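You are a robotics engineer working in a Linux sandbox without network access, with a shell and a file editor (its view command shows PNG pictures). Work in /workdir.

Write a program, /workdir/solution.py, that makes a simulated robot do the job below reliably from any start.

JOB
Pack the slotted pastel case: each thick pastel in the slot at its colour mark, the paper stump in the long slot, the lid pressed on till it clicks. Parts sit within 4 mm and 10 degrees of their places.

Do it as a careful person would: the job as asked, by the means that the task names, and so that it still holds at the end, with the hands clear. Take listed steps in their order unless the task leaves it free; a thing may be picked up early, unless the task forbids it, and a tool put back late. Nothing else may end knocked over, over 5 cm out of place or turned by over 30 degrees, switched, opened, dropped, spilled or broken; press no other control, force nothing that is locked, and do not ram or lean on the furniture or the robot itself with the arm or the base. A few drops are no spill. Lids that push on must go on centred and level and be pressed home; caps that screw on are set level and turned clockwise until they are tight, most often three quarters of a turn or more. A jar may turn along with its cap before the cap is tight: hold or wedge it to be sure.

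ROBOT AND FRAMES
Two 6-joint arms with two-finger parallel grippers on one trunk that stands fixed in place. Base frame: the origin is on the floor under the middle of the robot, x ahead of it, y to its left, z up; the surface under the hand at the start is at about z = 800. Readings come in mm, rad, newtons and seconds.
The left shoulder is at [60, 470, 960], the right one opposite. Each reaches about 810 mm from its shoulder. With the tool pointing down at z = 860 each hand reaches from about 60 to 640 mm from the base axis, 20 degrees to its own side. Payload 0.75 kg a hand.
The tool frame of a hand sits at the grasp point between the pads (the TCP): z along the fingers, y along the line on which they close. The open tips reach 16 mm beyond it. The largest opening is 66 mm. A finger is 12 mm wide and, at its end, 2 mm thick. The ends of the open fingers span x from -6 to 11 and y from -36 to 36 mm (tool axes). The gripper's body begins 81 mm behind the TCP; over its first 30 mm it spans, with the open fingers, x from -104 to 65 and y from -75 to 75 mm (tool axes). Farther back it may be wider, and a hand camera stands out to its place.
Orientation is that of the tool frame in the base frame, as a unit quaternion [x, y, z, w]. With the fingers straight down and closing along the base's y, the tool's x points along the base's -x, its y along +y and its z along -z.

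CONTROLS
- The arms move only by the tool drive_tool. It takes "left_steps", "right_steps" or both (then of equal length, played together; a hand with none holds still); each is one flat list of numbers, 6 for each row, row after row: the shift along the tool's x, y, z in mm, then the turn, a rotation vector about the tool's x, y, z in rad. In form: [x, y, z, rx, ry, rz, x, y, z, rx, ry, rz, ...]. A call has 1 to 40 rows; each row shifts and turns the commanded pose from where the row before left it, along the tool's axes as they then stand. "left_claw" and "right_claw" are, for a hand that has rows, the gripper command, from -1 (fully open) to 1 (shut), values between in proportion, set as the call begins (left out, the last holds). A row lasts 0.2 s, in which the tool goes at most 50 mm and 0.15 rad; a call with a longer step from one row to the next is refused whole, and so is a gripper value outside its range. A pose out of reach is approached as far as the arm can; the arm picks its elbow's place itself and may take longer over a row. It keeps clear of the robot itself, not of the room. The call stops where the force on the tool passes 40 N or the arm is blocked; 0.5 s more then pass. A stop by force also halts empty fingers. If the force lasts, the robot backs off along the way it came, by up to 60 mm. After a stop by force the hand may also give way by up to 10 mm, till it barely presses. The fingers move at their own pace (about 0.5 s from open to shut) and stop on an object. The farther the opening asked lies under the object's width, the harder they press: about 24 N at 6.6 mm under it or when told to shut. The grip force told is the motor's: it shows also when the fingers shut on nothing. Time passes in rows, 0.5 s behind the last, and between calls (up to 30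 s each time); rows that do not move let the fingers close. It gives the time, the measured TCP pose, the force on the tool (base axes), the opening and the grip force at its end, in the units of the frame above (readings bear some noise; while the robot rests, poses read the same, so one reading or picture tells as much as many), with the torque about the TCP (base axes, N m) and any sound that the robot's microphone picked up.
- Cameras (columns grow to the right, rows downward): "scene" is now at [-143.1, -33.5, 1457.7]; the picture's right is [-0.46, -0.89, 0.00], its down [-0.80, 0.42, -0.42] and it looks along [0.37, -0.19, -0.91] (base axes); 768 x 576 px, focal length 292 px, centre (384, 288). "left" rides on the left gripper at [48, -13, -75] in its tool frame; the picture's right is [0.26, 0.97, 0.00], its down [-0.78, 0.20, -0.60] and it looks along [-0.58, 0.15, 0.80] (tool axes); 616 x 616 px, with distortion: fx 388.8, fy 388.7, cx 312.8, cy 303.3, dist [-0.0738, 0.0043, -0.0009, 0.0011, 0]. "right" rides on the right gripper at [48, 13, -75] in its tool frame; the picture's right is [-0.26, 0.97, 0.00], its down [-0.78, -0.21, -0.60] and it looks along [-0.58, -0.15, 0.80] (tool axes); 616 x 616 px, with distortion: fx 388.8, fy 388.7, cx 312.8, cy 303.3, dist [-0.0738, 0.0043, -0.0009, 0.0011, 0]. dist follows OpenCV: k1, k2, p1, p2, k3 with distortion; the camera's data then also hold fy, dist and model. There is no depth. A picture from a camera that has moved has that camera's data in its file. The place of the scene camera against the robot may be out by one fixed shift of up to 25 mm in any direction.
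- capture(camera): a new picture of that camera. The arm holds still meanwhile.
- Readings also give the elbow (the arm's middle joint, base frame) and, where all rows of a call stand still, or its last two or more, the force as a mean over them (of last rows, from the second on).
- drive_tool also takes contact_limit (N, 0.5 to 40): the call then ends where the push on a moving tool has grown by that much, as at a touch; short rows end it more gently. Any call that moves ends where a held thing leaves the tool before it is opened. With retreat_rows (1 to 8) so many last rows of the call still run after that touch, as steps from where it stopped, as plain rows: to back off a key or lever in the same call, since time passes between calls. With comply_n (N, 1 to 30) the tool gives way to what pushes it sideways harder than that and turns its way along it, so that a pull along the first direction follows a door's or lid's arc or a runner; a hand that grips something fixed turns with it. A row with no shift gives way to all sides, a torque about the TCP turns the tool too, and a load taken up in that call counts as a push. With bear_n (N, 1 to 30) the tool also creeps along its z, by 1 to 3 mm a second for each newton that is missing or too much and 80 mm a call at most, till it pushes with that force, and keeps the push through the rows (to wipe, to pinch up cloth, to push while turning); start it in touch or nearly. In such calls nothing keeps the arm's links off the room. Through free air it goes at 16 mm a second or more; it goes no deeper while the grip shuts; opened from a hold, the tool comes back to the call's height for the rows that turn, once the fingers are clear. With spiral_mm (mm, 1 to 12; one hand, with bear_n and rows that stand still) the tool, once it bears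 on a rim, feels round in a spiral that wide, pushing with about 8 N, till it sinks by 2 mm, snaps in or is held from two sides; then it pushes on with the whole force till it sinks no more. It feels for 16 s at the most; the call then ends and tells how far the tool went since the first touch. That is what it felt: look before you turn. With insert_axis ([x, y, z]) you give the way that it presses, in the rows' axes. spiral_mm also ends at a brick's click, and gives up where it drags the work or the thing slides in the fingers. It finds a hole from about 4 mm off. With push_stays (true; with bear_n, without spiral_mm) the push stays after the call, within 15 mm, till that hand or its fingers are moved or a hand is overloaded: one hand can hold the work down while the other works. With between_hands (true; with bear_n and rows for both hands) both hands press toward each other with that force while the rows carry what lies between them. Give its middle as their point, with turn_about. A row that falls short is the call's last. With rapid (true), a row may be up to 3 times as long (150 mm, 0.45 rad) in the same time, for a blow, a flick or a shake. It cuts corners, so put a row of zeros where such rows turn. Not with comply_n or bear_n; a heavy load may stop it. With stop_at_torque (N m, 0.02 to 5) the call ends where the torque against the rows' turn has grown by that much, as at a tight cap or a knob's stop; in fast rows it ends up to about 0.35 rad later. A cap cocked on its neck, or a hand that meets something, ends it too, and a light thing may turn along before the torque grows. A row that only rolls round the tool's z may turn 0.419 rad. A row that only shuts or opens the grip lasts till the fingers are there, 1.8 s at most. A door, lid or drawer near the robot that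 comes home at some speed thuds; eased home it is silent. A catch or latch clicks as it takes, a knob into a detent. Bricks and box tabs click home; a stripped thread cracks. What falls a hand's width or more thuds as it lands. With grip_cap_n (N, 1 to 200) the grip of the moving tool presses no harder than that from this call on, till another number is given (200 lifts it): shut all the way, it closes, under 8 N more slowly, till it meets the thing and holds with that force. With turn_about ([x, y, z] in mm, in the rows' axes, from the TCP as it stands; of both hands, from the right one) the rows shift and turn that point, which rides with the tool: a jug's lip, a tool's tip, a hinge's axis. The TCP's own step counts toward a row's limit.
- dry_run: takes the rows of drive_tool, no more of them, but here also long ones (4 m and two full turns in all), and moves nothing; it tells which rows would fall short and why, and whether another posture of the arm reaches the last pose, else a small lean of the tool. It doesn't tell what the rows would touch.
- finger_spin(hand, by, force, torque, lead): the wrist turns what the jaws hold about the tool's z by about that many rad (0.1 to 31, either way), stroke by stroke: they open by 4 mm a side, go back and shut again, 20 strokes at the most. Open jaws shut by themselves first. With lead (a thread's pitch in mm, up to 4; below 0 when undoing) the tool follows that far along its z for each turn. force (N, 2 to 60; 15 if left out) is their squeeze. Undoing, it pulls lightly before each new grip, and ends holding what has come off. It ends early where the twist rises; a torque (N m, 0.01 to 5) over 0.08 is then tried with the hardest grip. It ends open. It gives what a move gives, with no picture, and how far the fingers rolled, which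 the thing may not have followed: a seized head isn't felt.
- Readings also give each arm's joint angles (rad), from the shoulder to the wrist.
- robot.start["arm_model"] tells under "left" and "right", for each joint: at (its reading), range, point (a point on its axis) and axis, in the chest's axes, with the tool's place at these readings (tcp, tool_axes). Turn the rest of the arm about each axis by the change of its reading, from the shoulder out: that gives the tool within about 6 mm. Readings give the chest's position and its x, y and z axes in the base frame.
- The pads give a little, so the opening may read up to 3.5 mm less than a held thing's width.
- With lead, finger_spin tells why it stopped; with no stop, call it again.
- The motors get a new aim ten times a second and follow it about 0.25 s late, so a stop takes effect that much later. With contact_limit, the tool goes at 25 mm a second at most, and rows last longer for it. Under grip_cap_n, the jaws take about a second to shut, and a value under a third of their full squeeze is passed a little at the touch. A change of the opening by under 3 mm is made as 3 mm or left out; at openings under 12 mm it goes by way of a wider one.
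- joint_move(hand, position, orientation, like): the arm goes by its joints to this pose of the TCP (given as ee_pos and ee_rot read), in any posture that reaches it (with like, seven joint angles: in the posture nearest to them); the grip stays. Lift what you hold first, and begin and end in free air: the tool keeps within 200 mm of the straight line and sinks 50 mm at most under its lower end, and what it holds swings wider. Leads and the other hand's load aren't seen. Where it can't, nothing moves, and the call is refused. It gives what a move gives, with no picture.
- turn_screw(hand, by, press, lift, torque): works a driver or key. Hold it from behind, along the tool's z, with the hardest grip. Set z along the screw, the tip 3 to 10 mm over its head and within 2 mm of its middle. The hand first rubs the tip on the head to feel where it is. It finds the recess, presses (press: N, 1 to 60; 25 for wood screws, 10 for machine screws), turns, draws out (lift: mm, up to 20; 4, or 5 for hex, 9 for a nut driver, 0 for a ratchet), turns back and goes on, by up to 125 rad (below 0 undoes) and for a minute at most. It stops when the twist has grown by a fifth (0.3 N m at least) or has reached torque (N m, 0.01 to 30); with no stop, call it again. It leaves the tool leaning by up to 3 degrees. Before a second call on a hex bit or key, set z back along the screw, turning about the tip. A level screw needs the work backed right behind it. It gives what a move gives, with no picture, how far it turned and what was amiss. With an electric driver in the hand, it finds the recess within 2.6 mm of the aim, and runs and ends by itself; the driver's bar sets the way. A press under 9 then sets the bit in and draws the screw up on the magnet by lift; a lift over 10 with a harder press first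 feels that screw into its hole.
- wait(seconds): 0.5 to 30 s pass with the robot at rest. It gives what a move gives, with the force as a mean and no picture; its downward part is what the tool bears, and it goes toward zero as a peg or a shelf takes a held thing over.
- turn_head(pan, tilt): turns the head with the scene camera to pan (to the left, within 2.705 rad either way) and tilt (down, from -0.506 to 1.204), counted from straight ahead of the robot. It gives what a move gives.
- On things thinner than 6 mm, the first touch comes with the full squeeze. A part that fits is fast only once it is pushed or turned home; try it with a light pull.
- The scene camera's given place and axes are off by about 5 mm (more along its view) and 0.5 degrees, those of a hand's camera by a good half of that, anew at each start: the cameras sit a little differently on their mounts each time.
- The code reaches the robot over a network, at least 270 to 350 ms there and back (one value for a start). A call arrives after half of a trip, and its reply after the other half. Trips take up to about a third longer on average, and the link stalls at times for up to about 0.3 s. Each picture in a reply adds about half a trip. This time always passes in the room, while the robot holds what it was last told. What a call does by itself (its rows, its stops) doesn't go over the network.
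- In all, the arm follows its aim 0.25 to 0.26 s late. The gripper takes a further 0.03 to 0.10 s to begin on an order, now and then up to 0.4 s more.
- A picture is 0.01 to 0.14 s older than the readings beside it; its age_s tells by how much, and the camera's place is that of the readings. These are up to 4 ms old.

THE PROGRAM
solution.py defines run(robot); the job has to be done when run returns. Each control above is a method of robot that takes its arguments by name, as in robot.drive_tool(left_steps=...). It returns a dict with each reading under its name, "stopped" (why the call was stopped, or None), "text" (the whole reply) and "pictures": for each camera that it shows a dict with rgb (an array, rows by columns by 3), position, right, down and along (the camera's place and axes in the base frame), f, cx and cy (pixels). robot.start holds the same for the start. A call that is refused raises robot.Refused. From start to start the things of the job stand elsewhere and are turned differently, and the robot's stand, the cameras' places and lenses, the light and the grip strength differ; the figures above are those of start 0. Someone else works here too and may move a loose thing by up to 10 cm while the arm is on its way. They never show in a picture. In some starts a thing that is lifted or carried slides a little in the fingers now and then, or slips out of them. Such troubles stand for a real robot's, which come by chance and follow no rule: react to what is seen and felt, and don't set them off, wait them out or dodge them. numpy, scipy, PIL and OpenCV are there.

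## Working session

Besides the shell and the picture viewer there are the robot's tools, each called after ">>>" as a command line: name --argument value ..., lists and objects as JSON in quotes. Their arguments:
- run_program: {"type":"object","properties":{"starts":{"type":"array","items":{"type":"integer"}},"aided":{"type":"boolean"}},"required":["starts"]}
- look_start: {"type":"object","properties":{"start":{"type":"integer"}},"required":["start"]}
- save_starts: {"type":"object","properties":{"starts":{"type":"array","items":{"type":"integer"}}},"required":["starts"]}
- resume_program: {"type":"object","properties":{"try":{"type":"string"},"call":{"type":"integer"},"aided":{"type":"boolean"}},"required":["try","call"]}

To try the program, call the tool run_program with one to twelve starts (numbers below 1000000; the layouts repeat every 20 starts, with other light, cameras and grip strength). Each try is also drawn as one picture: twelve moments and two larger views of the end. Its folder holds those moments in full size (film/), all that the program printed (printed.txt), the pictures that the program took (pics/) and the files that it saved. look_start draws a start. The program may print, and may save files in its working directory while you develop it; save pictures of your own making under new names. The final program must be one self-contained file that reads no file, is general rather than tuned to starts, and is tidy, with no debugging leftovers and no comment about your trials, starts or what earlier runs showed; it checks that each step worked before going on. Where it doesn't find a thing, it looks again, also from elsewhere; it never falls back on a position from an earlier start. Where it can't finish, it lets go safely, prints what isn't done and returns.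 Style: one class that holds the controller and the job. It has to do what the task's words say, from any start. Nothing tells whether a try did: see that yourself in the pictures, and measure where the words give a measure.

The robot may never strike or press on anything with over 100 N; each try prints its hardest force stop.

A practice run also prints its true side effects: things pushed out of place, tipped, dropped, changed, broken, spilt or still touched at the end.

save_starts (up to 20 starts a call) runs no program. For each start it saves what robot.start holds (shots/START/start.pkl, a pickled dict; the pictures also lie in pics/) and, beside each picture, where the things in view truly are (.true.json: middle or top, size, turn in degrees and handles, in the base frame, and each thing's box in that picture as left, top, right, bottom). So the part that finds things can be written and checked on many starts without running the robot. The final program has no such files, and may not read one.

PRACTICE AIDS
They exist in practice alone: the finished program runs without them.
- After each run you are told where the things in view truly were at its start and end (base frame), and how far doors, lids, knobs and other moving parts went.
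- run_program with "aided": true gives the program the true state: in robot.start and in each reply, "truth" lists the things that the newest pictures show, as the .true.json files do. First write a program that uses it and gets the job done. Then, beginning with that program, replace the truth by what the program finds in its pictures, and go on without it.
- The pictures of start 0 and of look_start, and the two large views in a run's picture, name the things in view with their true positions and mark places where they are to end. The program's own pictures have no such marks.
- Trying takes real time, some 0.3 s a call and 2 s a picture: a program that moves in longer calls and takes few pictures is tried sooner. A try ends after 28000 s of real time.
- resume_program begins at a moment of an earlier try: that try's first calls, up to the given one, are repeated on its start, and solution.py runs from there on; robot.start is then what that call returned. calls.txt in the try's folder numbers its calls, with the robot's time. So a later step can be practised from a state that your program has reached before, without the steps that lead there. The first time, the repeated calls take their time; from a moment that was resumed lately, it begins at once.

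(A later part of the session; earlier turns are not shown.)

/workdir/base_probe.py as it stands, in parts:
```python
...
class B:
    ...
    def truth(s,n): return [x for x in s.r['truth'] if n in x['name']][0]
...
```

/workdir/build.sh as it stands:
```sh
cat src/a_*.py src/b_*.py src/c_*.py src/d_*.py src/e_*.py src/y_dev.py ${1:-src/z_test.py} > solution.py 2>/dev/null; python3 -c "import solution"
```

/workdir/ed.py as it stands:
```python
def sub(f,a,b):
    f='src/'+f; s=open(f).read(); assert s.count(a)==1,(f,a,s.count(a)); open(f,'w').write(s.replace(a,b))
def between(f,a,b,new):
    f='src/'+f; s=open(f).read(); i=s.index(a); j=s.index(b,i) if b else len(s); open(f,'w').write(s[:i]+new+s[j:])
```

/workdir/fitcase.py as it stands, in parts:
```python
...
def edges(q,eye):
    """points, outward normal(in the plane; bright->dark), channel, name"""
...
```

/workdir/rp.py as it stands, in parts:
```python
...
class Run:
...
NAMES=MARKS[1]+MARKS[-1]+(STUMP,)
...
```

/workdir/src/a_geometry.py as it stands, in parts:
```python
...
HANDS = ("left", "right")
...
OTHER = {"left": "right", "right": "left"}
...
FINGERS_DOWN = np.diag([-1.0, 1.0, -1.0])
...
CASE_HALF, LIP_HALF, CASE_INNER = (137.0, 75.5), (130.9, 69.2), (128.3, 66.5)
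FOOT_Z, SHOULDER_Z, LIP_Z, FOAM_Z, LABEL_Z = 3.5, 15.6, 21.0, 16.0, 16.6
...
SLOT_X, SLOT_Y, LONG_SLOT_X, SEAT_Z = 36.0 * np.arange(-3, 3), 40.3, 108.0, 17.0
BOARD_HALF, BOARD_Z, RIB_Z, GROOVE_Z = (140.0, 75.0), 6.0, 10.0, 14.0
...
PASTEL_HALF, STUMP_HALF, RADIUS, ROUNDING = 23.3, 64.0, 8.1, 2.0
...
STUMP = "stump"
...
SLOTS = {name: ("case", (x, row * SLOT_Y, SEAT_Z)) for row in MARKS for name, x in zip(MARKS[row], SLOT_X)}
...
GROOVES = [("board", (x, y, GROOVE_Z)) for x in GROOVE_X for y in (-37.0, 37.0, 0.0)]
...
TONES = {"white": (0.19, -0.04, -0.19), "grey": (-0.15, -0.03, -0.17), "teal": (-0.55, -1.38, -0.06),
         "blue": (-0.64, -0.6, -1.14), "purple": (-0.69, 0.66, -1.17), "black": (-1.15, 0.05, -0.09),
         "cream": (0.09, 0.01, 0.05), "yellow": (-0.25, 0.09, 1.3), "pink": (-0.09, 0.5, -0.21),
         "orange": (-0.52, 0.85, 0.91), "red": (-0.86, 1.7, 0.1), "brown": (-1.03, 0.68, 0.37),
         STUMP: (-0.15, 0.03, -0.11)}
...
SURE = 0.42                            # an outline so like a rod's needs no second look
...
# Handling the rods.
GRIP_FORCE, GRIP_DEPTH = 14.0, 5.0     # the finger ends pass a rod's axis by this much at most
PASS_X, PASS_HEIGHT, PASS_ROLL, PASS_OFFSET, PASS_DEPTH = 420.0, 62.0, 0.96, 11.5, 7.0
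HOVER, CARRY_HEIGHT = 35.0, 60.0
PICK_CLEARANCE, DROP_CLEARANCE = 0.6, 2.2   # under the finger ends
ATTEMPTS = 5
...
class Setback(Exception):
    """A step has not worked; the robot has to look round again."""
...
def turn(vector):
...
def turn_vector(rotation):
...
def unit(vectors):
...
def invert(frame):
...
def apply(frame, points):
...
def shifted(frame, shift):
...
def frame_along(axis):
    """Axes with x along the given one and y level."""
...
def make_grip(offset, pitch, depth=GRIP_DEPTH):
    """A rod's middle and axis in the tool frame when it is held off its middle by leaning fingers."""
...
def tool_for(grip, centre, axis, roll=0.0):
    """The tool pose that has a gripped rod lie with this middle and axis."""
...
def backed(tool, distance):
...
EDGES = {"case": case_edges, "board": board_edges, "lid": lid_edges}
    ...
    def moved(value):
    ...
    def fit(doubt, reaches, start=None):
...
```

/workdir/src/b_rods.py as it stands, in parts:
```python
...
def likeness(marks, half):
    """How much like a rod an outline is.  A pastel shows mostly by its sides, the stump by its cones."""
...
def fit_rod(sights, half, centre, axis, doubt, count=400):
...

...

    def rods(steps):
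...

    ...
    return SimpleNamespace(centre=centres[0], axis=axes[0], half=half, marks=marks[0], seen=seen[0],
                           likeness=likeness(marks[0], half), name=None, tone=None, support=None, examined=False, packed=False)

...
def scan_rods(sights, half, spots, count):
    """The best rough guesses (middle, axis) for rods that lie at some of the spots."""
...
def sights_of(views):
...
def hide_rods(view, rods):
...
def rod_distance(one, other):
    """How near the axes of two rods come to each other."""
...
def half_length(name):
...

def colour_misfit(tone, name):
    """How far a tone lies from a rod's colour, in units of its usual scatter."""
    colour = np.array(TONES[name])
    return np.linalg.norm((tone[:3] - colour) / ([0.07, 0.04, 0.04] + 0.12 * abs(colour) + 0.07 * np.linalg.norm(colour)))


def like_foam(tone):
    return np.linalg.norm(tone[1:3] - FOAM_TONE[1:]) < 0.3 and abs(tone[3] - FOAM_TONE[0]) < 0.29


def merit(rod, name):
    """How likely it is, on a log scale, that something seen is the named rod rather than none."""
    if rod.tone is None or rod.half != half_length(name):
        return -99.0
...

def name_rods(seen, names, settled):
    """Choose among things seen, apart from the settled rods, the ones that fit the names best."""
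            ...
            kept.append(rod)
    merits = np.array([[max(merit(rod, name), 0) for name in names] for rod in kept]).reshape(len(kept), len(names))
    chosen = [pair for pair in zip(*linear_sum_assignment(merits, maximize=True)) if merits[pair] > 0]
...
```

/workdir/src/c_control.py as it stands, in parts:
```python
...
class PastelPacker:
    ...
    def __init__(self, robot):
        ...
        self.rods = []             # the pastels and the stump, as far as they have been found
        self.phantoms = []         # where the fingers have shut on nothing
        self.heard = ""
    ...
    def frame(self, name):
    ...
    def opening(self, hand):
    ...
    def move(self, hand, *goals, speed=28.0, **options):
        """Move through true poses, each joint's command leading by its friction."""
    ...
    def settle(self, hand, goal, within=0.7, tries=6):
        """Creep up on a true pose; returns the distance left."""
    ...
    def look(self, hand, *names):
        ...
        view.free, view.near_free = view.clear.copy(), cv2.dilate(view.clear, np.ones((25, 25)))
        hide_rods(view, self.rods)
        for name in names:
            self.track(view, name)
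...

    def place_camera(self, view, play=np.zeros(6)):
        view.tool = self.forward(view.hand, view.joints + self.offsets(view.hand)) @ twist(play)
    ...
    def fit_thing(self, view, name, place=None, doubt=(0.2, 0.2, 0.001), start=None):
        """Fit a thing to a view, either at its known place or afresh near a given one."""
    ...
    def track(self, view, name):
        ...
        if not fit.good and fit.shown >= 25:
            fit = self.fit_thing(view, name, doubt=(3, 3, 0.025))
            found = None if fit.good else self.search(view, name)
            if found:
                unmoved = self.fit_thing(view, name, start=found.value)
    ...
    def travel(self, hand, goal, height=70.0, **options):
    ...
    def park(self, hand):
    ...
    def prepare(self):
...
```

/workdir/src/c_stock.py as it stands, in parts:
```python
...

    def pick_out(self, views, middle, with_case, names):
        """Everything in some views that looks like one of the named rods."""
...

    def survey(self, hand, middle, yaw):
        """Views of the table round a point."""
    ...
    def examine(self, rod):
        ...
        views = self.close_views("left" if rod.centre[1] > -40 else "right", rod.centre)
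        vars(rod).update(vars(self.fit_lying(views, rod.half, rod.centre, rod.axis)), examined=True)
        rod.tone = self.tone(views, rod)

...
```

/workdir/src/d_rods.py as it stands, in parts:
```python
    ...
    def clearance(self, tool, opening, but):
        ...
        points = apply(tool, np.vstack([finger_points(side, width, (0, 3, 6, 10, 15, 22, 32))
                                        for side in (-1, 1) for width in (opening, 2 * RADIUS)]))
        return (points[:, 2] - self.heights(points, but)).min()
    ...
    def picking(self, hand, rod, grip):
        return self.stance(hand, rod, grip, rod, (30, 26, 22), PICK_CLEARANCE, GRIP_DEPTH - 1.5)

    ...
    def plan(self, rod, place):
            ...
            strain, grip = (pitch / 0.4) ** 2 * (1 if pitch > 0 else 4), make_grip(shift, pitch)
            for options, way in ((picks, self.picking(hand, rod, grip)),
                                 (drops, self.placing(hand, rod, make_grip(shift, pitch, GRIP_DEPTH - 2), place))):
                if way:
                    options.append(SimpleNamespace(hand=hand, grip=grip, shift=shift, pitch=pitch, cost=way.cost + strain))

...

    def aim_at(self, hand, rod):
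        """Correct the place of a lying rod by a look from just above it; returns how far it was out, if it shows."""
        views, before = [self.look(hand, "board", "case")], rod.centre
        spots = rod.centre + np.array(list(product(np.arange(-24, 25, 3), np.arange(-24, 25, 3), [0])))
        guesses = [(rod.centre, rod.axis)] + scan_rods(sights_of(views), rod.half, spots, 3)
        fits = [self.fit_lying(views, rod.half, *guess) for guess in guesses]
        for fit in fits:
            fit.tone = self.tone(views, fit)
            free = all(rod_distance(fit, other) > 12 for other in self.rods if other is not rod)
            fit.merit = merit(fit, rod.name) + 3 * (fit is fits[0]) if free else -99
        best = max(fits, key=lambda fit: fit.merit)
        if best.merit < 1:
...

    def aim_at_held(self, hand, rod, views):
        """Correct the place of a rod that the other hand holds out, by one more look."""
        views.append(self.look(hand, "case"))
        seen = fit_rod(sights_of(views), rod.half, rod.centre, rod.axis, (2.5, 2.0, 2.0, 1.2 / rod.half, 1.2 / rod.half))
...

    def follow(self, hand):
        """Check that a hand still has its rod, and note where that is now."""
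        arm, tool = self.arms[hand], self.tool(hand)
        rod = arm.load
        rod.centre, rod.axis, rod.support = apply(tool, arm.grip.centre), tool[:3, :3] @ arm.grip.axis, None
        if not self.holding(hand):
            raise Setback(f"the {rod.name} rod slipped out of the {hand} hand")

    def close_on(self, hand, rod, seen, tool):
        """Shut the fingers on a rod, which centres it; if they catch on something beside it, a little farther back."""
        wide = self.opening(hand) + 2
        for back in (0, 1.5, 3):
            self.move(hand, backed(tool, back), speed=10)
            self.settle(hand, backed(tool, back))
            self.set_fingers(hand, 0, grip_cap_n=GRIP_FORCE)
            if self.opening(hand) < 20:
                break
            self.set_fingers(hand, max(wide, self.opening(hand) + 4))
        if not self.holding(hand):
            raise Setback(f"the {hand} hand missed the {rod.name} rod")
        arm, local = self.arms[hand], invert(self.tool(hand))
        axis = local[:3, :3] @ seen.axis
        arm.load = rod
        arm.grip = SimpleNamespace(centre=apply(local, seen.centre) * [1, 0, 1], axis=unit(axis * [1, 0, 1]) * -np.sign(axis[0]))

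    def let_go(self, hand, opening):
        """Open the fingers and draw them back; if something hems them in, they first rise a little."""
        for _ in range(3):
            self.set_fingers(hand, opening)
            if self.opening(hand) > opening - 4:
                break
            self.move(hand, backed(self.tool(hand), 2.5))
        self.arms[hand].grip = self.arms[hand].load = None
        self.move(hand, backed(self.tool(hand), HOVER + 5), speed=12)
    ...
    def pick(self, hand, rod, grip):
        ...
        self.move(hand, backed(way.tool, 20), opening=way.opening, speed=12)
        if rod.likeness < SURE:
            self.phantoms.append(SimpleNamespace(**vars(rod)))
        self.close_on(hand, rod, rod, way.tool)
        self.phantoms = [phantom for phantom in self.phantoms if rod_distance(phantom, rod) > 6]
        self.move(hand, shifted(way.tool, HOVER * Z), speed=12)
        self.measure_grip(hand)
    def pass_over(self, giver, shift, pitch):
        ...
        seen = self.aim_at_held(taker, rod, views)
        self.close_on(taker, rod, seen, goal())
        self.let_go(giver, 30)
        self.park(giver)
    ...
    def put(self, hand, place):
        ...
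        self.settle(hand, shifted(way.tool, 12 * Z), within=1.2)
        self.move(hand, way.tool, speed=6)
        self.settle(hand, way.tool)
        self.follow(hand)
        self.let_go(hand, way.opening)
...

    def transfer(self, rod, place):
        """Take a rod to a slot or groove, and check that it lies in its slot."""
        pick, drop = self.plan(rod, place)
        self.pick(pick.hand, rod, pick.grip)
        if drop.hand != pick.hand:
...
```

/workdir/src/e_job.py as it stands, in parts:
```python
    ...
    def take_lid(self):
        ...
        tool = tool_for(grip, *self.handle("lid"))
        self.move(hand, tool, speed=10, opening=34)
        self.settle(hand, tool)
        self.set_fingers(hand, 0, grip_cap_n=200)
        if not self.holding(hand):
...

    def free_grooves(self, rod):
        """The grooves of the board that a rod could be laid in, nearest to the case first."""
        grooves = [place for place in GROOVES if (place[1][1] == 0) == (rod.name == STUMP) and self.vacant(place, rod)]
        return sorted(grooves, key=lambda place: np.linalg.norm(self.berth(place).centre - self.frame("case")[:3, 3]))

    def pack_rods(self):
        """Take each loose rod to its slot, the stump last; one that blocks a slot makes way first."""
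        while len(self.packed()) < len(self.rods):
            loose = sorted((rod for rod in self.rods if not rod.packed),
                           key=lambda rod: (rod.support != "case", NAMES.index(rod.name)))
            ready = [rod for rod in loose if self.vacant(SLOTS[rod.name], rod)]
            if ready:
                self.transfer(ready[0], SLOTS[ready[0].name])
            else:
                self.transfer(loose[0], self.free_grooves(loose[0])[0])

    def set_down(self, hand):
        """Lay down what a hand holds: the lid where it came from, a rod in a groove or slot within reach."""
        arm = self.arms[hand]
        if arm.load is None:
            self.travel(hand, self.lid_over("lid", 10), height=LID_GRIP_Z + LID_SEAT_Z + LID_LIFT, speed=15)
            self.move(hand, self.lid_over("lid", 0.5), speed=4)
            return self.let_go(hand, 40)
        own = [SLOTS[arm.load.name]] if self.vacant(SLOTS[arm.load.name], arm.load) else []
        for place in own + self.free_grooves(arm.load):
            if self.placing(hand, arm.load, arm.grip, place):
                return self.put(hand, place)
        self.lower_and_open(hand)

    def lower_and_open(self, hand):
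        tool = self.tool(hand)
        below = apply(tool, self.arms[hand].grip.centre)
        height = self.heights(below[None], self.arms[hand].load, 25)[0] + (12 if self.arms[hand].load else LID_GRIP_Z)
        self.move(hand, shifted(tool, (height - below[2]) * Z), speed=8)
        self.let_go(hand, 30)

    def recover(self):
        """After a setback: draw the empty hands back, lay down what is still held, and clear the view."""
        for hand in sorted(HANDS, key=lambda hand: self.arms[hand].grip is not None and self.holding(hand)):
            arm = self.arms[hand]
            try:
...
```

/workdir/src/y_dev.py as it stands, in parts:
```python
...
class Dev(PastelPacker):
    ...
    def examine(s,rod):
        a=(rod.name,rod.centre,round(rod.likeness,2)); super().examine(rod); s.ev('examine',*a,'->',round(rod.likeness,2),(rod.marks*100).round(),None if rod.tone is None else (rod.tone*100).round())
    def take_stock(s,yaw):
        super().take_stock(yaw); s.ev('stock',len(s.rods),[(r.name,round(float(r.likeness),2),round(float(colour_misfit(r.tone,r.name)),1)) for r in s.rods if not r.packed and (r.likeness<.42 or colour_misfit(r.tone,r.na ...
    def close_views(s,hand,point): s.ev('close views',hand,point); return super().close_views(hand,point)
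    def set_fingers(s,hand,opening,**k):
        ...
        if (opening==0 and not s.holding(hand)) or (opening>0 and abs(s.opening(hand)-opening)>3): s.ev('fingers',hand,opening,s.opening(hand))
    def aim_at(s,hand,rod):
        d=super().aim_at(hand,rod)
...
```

View /tmp/m.png

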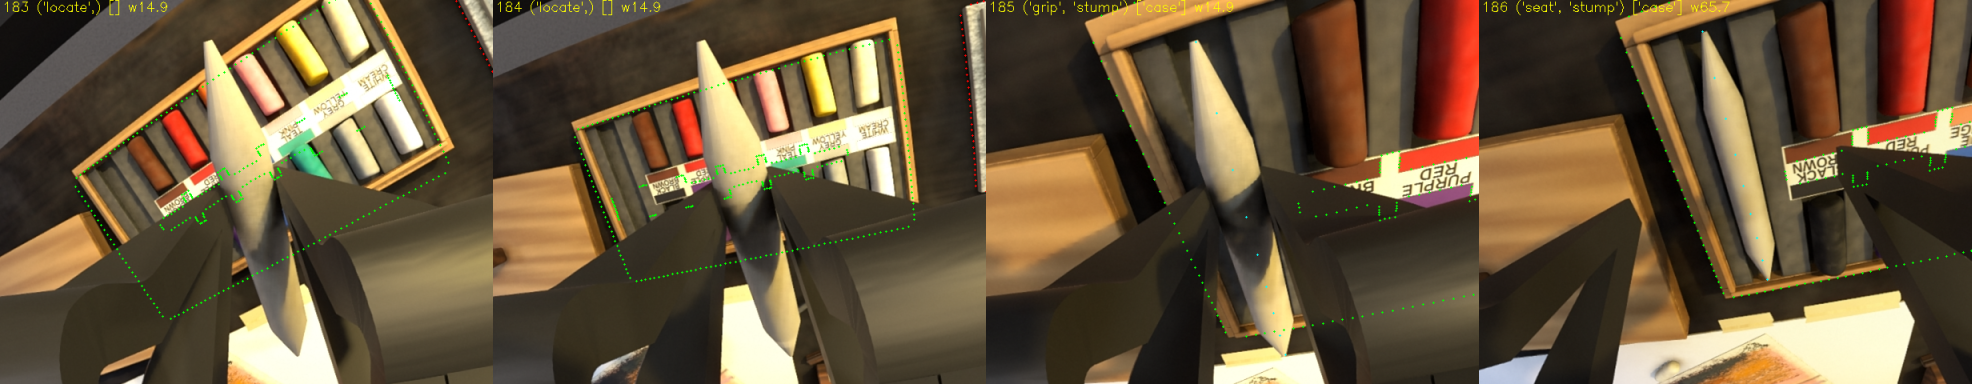

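```bash
cd /workdir; python3 - <<'E'
from ed import *
# --- constants
sub('a_geometry.py',"PICK_CLEARANCE, DROP_CLEARANCE = 0.6, 2.2   # under the finger ends",
"PICK_CLEARANCE, DROP_CLEARANCE = 1.5, 2.2   # under the finger ends\nSINK = 2.5                             # half shut, the fingers go this much deeper")
sub('a_geometry.py',"# the finger ends pass a rod's axis by this much at most","# the open fingers pass a rod's axis by this much at most")
# --- merit
sub('b_rods.py',"examined=False, packed=False)","examined=False, packed=False, stray=0.0, misses=0)")
between('b_rods.py',"def colour_misfit(","def like_foam",'''def colour_misfit(tone, name):
    """How far a tone lies from a rod's colour, in units of its usual scatter."""
    colour = np.array(TONES[name])
    scatter = [0.07, 0.04, 0.04] + 0.12 * abs(colour) + 0.07 * np.linalg.norm(colour) + 0.12 * (name == "black")
    return np.linalg.norm((tone[:3] - colour) / scatter)


def wrong_hue(tone, name):
    hue = np.array(TONES[name][1:])
    return np.linalg.norm(tone[1:3] - hue) > 0.45 + 0.35 * np.linalg.norm(hue)


''')
between('b_rods.py',"def merit(","def name_rods",'''def likeness_as(rod, name):
    """On the dark table the black pastel shows faintly all round, while a shadow has one or two strong edges."""
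    return likeness(np.minimum(rod.marks, 0.36), rod.half) if name == "black" else rod.likeness


def merit(rod, name):
    """How likely it is, on a log scale, that something seen is the named rod rather than none."""
    if rod.tone is None or rod.half != half_length(name):
        return -99.0
    return ((likeness_as(rod, name) - 0.2) / 0.03 - 4 * np.log1p(colour_misfit(rod.tone, name) ** 2 / 6)
            - min((rod.stray / 15) ** 2, 6))


def convincing(rod):
    if rod.stray > 15 or rod.misses or colour_misfit(rod.tone, rod.name) > 3.5:
        return False
    return likeness_as(rod, rod.name) > (0.275 if rod.examined and rod.name == "black" else 0.36 if rod.examined else SURE)


''')
sub('b_rods.py',"np.array([[max(merit(rod, name), 0) for name in names] for rod in kept]).reshape(len(kept), len(names))",
"np.reshape([max(merit(rod, name), 0) / (1 + rod.misses) for rod in kept for name in names], (len(kept), len(names)))")
# --- control
sub('c_control.py','''        hide_rods(view, self.rods)
''','''        self.place_loads()
        hide_rods(view, self.rods)
''')
sub('c_control.py','''    def place_camera(self''','''    def place_loads(self):
        for hand, arm in self.arms.items():
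            if arm.load:
                tool = self.tool(hand)
                arm.load.centre, arm.load.axis, arm.load.support = apply(tool, arm.grip.centre), tool[:3, :3] @ arm.grip.axis, None

    def place_camera(self''')
sub('c_control.py','''            fit = self.fit_thing(view, name, doubt=(3, 3, 0.025))
''','''            fit = self.fit_thing(view, name, doubt=(3, 3, 0.025))
            fit.good &= fit.count > min(0.85 * fit.shown, 70)
''')
sub('c_control.py',"self.phantoms = []         # where the fingers have shut on nothing","self.misses = []           # where the fingers have shut on nothing")
# --- stock
between('c_stock.py',"    def pick_out(","    def survey(",'''    def judge(self, views, rod):
        """Note the colour of something seen, and what its place says against its being one of the rods."""
        x, _, z = apply(invert(self.frame("case")), rod.centre)
        over_slot = abs((x + 18) % 36 - 18) < 4.5
        sunk = self.over("case", rod.centre, CASE_INNER) and z < (SEAT_Z if over_slot else FOAM_Z + RADIUS) - 4
        rod.tone = None if sunk else self.tone(views, rod)
        rod.stray = max(rod.centre[0] - max(self.frame(name)[0, 3] for name in ("board", "case")) - 125, 0)
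        rod.misses = sum(np.linalg.norm(rod.centre - spot) < 10 for spot in self.misses)

    def pick_out(self, views, middle, with_case, names):
        """Everything in some views that looks like one of the named rods."""
        seen = []
        for half, step, count in ((PASTEL_HALF, 3, 50), (STUMP_HALF, 4, 8)):
            if half in map(half_length, names):
                guesses = scan_rods(sights_of(views), half, self.spots_near(middle, step, with_case), count)
                seen += [self.fit_lying(views, half, *guess, 150) for guess in guesses]
        for view in views:
            hide_rods(view, [rod for rod in seen if rod.likeness > SURE])
        for rod in seen:
            self.judge(views, rod)
        return seen

''')
sub('c_stock.py','''examined=True)
        rod.tone = self.tone(views, rod)''','''examined=True)
        self.judge(views, rod)''')
# --- rods
sub('d_rods.py',"for width in (opening, 2 * RADIUS)]))","for width in (opening, opening - 14)]))")
sub('d_rods.py',"self.stance(hand, rod, grip, rod, (30, 26, 22), PICK_CLEARANCE, GRIP_DEPTH - 1.5)","self.stance(hand, rod, grip, rod, (30, 26, 22), PICK_CLEARANCE, 3.5)")
sub('d_rods.py',"make_grip(shift, pitch, GRIP_DEPTH - 2), place)","grip, place)")
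sub('d_rods.py',"""            for options, way in ((picks, self.picking(hand, rod, grip)),
                                 (drops, self.placing(hand, rod, grip, place))):""","""            for options, way in ((picks, self.picking(hand, rod, grip)), (drops, self.placing(hand, rod, grip, place))):""")
sub('d_rods.py',"pitch=pitch, cost=way.cost + strain))","pitch=pitch, lift=way.lift,\n                                                   cost=way.cost + strain))")
between('d_rods.py',"    def aim_at(self","    def aim_at_held",'''    def aim_at(self, hand, rod):
        """Correct the place of a lying rod by a look from just above it; returns how far it was out, if it shows."""
        views, before = [self.look(hand, "board", "case")], rod.centre
        seen = self.fit_lying(views, rod.half, rod.centre, rod.axis)
        tone = self.tone(views, seen)
        if seen.likeness < 0.21 or (tone is not None and wrong_hue(tone, rod.name)):
            return None
        self.lay(rod, seen.centre, seen.axis)
        return np.linalg.norm(rod.centre - before)

''')
sub('d_rods.py','views.append(self.look(hand, "case"))','views.append(self.look(hand, "board", "case"))')
between('d_rods.py',"    def follow(self","    def let_go",'''    def follow(self, hand):
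        """Check that a hand still has its rod, and note where that is now."""
        self.place_loads()
        if not self.holding(hand):
            raise Setback(f"the {self.arms[hand].load.name} rod slipped out of the {hand} hand")

    def reach(self, hand, tool, speed=10.0, **options):
        self.move(hand, tool, speed=speed, **options)
        self.settle(hand, tool)

    def close_on(self, hand, rod, seen):
        """Shut the fingers on a rod, which centres it between them."""
        self.set_fingers(hand, 0, grip_cap_n=GRIP_FORCE)
        if not self.holding(hand):
            raise Setback(f"the {hand} hand missed the {rod.name} rod")
        arm, local = self.arms[hand], invert(self.tool(hand))
        axis = local[:3, :3] @ seen.axis
        arm.load = rod
        arm.grip = SimpleNamespace(centre=apply(local, seen.centre) * [1, 0, 1], axis=unit(axis * [1, 0, 1]) * -np.sign(axis[0]))

    def straddle(self, hand, way):
        """Bring the fingers close round a lying rod, past the ribs beside it, and then as deep as they can go."""
        for rise in (0, 2, 4):
            tool = shifted(way.tool, rise * Z)
            self.reach(hand, tool)
            if way.opening > 24:
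                self.set_fingers(hand, 21, grip_cap_n=GRIP_FORCE)
            if self.opening(hand) < 24:
                break
            self.set_fingers(hand, 31)
        self.move(hand, shifted(tool, -SINK * Z))

''')
sub('d_rods.py','''        if rod.likeness < SURE:
            self.phantoms.append(SimpleNamespace(**vars(rod)))
        self.close_on(hand, rod, rod, way.tool)
        self.phantoms = [phantom for phantom in self.phantoms if rod_distance(phantom, rod) > 6]
''','''        self.straddle(hand, way)
        self.misses.append(rod.centre)
        self.close_on(hand, rod, rod)
        self.misses.pop()
''')
sub('d_rods.py',"        self.close_on(taker, rod, seen, goal())\n","        self.reach(taker, goal())\n        self.close_on(taker, rod, seen)\n")
sub('d_rods.py','''        self.move(hand, way.tool, speed=6)
        self.settle(hand, way.tool)
''','''        self.reach(hand, way.tool, speed=6)
''')
sub('d_rods.py','''    def transfer(self, rod, place):
        """Take a rod to a slot or groove, and check that it lies in its slot."""
        pick, drop = self.plan(rod, place)
''','''    def free_grooves(self, rod):
        """The grooves of the board that a rod could be laid in, the nearest first."""
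        grooves = [place for place in GROOVES if (place[1][1] == 0) == (rod.name == STUMP) and self.vacant(place, rod)]
        return sorted(grooves, key=lambda place: np.linalg.norm(self.berth(place).centre - rod.centre))

    def end_grips(self, rod):
        """Ways to take a pastel by its ends and lay it in a groove: cost, hand, groove and the two tool poses."""
        for hand, place, shift, pitch in product(HANDS, self.free_grooves(rod)[:3], (0, -2.5, 2.5), np.radians((0, -15, 15, 30))):
            ways = [self.stance(hand, rod, make_grip(shift, pitch), SimpleNamespace(centre=spot.centre, axis=unit(np.cross(Z, spot.axis))),
                                (62,), PICK_CLEARANCE, 3.5) for spot in (rod, self.berth(place))]
            if all(ways) and ways[0].lift < 4:
                yield ways[0].cost + ways[1].cost + abs(shift) / 2 + (pitch / 0.4) ** 2, hand, place, ways[0].tool, ways[1].tool

    def shift_by_ends(self, rod):
        """Move a pastel that leaves the fingers no room beside it into a groove, if it can be had by its ends."""
        best = min(self.end_grips(rod), key=lambda way: way[0], default=None)
        if best is None:
            return
        _, hand, place, start, end = best
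        self.park(OTHER[hand])
        self.travel(hand, backed(start, HOVER), height=CARRY_HEIGHT, opening=62)
        self.look(hand, "board", "case")
        self.reach(hand, start)
        self.set_fingers(hand, 0, grip_cap_n=GRIP_FORCE)
        held = abs(self.opening(hand) - 2 * PASTEL_HALF) < 5
        if held:
            self.move(hand, shifted(start, HOVER * Z), speed=12)
            self.travel(hand, shifted(end, 20 * Z), height=CARRY_HEIGHT, speed=22)
            self.look(hand, "board")
            self.reach(hand, shifted(end, Z), speed=6)
        self.let_go(hand, 58)
        if not held:
            raise Setback(f"the {hand} hand missed the ends of the {rod.name} rod")
        self.lay(rod, self.berth(place).centre, self.berth(place).axis)

    def transfer(self, rod, place):
        """Take a rod to a slot or groove, and check that it lies in its slot."""
        pick, drop = self.plan(rod, place)
        if pick.lift > 4.5 and rod.name != STUMP:
            self.shift_by_ends(rod)
            pick, drop = self.plan(rod, place)
''')
between('e_job.py',"    def free_grooves","    def pack_rods","")
sub('e_job.py','''        self.move(hand, tool, speed=10, opening=34)
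        self.settle(hand, tool)
''','''        self.reach(hand, tool, opening=34)
''')
sub('y_dev.py',"    def aim_at(s,","""    def shift_by_ends(s,rod): s.ev('by ends',rod.name); super().shift_by_ends(rod)
    def plan(s,rod,place):
        a,b=super().plan(rod,place); s.events[-1]+=f' {a.hand[0]}{b.hand[0]} lift {a.lift:.1f} {b.lift:.1f} pitch {np.degrees(a.pitch):.0f} {np.degrees(b.pitch):.0f}'; return a,b
    def aim_at(s,""")
sub('y_dev.py',"def close_views(s,hand,point): s.ev('close views',hand,point); return","def close_views(s,hand,point): s.cv=point; return")
sub('y_dev.py',"    def aim_at(s,","""    def check_slot(s,hand,views,name,expected):
        n=s.npic; r=super().check_slot(hand,views,name,expected)
        if s.npic>n: s.ev('slot doubt',name,r)
        return r
    def aim_at(s,""")
sub('y_dev.py',"round(rod.likeness,2)); super().examine(rod); s.ev('examine',*a,'->',round(rod.likeness,2),","round(likeness_as(rod,rod.name),2)); super().examine(rod); s.ev('examine',*a,'->',round(likeness_as(rod,a[0]),2),round(merit(rod,a[0]),1),")
E
./build.sh src/z_run.py; cat t27.py | head -40
```

```text
# survey + tones on replays
from rp import *
from t13 import RUNS
def one(name):
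    r=Run(name); es=[e for e in r.log if e['tag']==('survey',)]; vs=[r.view(e['n']) for e in es]; e=es[-1]; s=r.p
    seen=s.pick_out(vs,s.frame('board')[:3,3],False,NAMES); T={n:true_rod2(e,n,'board') for n in NAMES}
    for o in seen:
        tn=[n for n in NAMES if half_of(n)==o.half and np.linalg.norm((T[n][0]-o.centre)[:2])<5 and abs(T[n][1]@o.axis)>.98]
        o.true=tn[0] if tn else None; o.c=apply(invert(s.frame('board')),o.centre); o.err=(o.centre-T[tn[0]][0])@frame_along(o.axis) if tn else None
    foam=[]
    for v in vs:
        g=lambda P: (lambda px:sample(v.tones,px)[0][sample(v.clear,px)[0]>.99])(project(v.picture,apply(invert(v.camera),P))[None])
        f=g(apply(s.frame('case'),FOAM_SAMPLES)); B=apply(s.frame('board'),BOARD_SAMPLES[BOARD_SAMPLES[:,0]>40]); b=g(B)
        if len(f)>30 and len(b)>100: foam.append(f.mean(0)-b.mean(0))
    return name,seen,np.mean(foam,0)
if __name__=='__main__':
    from multiprocessing import Pool
    cv2.setNumThreads(1); pickle.dump(Pool(2).map(one,RUNS),open('/tmp/S.pkl','wb'))
```

```bash
cd /workdir; cat > t48.py <<'E'
from rp import *
import sys
from multiprocessing import Pool
cv2.setNumThreads(1)
def one(name):
    r=Run(name); es=[e for e in r.log if e['tag']==('survey',)][:6]; vs=[r.view(e['n']) for e in es]; s=r.p
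    seen=s.pick_out(vs,s.frame('board')[:3,3],False,NAMES)
    ch=name_rods(seen,list(NAMES),[]); out=f"{name} n={len(ch)} doubtful={[x.name for x in ch if not convincing(x)]} "
    others=[x for x in ch if x.name!='black']; top=[]
    for x in sorted(seen,key=lambda x:-merit(x,'black')):
        if all(rod_distance(x,o)>12 for o in others+top): top.append(x)
    out+=' | '.join(f"{x.centre.round()} {merit(x,'black'):.1f}" for x in top[:3])
    s.rods=ch
    for x in ch: s.lay(x,x.centre,x.axis)
    s.reading=dict(s.robot.start); s.far_limit=s.frame('board')[0,3]+240
    for x in ch:
        if x.support!='board' or x.name=='black':
            a,b=s.plan(x,SLOTS[x.name]); out+=f"\n     {x.name} {a.hand} lift {a.lift:.1f}"
            if a.lift>4.5: w=min(s.end_grips(x),key=lambda w:w[0],default=None); out+=f" ends {w and (round(w[0],1),w[1],w[2],w[3][:3,3],np.degrees(turn_vector(w[3][:3,:3]@FINGERS_DOWN)))}"
    return out
if __name__=='__main__':
  with Pool(2) as P: print('\n'.join(P.map(one,sys.argv[1:])))
E
OMP_NUM_THREADS=1 timeout 570 python3 t48.py $(ls runs | grep ^011)
```

```text
011_start102 n=13 doubtful=['black'] [351.  10. 805.] 4.3 | [249. 260. 806.] 2.1 | [212. 273. 806.] 1.4
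     pink left lift 0.0
     black right lift 0.0
011_start104 n=13 doubtful=['black'] [482. -15. 806.] 3.2 | [341. 107. 806.] 1.1 | [385. 193. 811.] 0.5
     grey left lift 0.0
     blue right lift 0.0
     black left lift 13.7 ends (np.float64(10.5), 'left', ('board', (np.float64(117.0), 37.0, 14.0)), array([482.3,  -4.9, 820.3]), array([-16.6,   7.2,  79. ]))
011_start105 n=13 doubtful=['blue', 'black'] [387.  20. 813.] 3.8 | [435. 191. 806.] 1.3 | [237. -46. 806.] 1.1
     white left lift 0.0
     blue right lift 2.4
     black left lift 0.9
011_start106 n=13 doubtful=['blue', 'black'] [397.  51. 813.] 4.3 | [217.  58. 806.] 1.9 | [221.  95. 806.] 1.5
     blue right lift 0.7
     black left lift 2.1
011_start111 n=13 doubtful=['black'] [339. 260. 808.] 1.7 | [484.  34. 806.] 1.2 | [342. 201. 803.] 0.9
     black left lift 2.3
011_start112 n=13 doubtful=['black'] [501.  78. 804.] 2.9 | [361. 268. 812.] 1.5 | [496. 321. 805.] 1.2
     teal left lift 3.4
     yellow left lift 0.0
     black left lift 0.9
011_start114 n=13 doubtful=['black'] [530.  -8. 811.] 2.9 | [398. 212. 806.] 1.9 | [488. -42. 806.] 1.4
     black right lift 5.1 ends None
011_start117 n=13 doubtful=['black'] [419.  30. 810.] 1.7 | [281.  32. 812.] 1.1 | [384. 173. 815.] 0.6
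     black left lift 0.0
```

```bash
cd /workdir; python3 - <<'E'
from ed import *
between('c_stock.py',"    def lay(self","    def berth",'''    def lay(self, rod, centre, axis):
        """Note where a rod lies and on what, so that it follows when that is found to have moved.

        The height of one that lies in a groove or wholly on the table is known better than it is seen.
        """
        ends = centre + np.outer((-1, 0, 1), rod.half * axis)
        under = {name: self.over(name, ends, BOARD_HALF if name == "board" else CASE_HALF) for name in EDGES}
        in_groove = under["board"][1] and abs(axis @ self.frame("board")[:3, 1]) > 0.985
        if in_groove or not np.any(list(under.values())):
            centre, axis = np.r_[centre[:2], self.table + (GROOVE_Z if in_groove else RADIUS)], unit(axis * [1, 1, 0])
        rod.centre, rod.axis, rod.support = centre, axis, next((name for name in under if under[name][1]), None)
        if rod.support:
            local = invert(self.frame(rod.support))
            rod.local_centre, rod.local_axis = apply(local, centre), local[:3, :3] @ axis

''')
E
cat > src/z_exp.py <<'E'
class Off(Dev):
    OFF=[(3.5,0,0),(-5,0,0),(7,0,0),(0,4,0),(0,-6,0),(5,0,0),(-3.5,0,0),(-7,0,0),(0,9,0),(0,0,.2),(6,3,0),(-9,0,0),(6,0,0)]
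    def placing(s,hand,rod,grip,place):
        a,b,c=s.OFF[(NAMES.index(rod.name)+s.roll)%13]; spot=s.berth(place); f=frame_along(spot.axis)
        spot.centre=spot.centre+f@[a,b,1.5]; spot.axis=turn(c*Z)@spot.axis
        return s.stance(hand,rod,grip,spot,(24,),DROP_CLEARANCE,9.0)
    def check_slot(s,hand,views,name,expected):
        s.ev('off',name,s.OFF[(NAMES.index(name)+s.roll)%13],s.in_slot(views,name),s.in_slot(s.close_views(hand,s.berth(SLOTS[name]).centre),name)); return True
    def do_job(s):
        s.prepare(); s.take_stock(0.0); s.pack_rods()
        s.check_slot=lambda *a: True
        s.inspect()
class Lid(Dev):
    off=np.zeros(3)
    def lid_over(s,name,lift):
        c,a=s.handle(name,lift)
        if name=='case': c=c+frame_along(a)@[s.off[0],s.off[1],0]; a=turn(s.off[2]*Z)@a
        return tool_for(s.arms['right'].grip,c,a)
    def do_job(s):
        s.prepare(); s.park('left')
        for k in (7,5,4,3,2,0):
            s.off=k*np.array(s.way); s.ev('offset',k,s.way)
            try: s.close_lid(); s.look('right'); s.ev('closed'); break
            except Setback as e: s.ev(e); s.recover()
            s.look('left'); s.ev({k:(t['centre'],t['yaw']) for k,t in s.truth.items() if 'case' in k})
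def run(robot):
    x=[t for t in robot.start['truth'] if 'slotted' in t['name']][0]['centre']; key=min(((388,-211),(338,-163),(462,-161),(356,-194),(365,-163),(488,-161),(402,-106),(487,-195),(372,-154)),key=lambda k:np.hypot(k[0]-x[0],k[1]-x[1]))[0]
    if key in(388,487,372): p=Off(robot); p.roll={388:0,487:4,372:9}[key]
    elif key in(338,488,402): p=Lid(robot); p.way={338:(1,0,0),488:(0,1,0),402:(0,0,.008)}[key]
    else: p=Dev(robot)
    try: p.do_job()
    except Exception: print(traceback.format_exc()[-500:])
    p.save()
E
./build.sh src/z_exp.py
```

```text
(no output)
```

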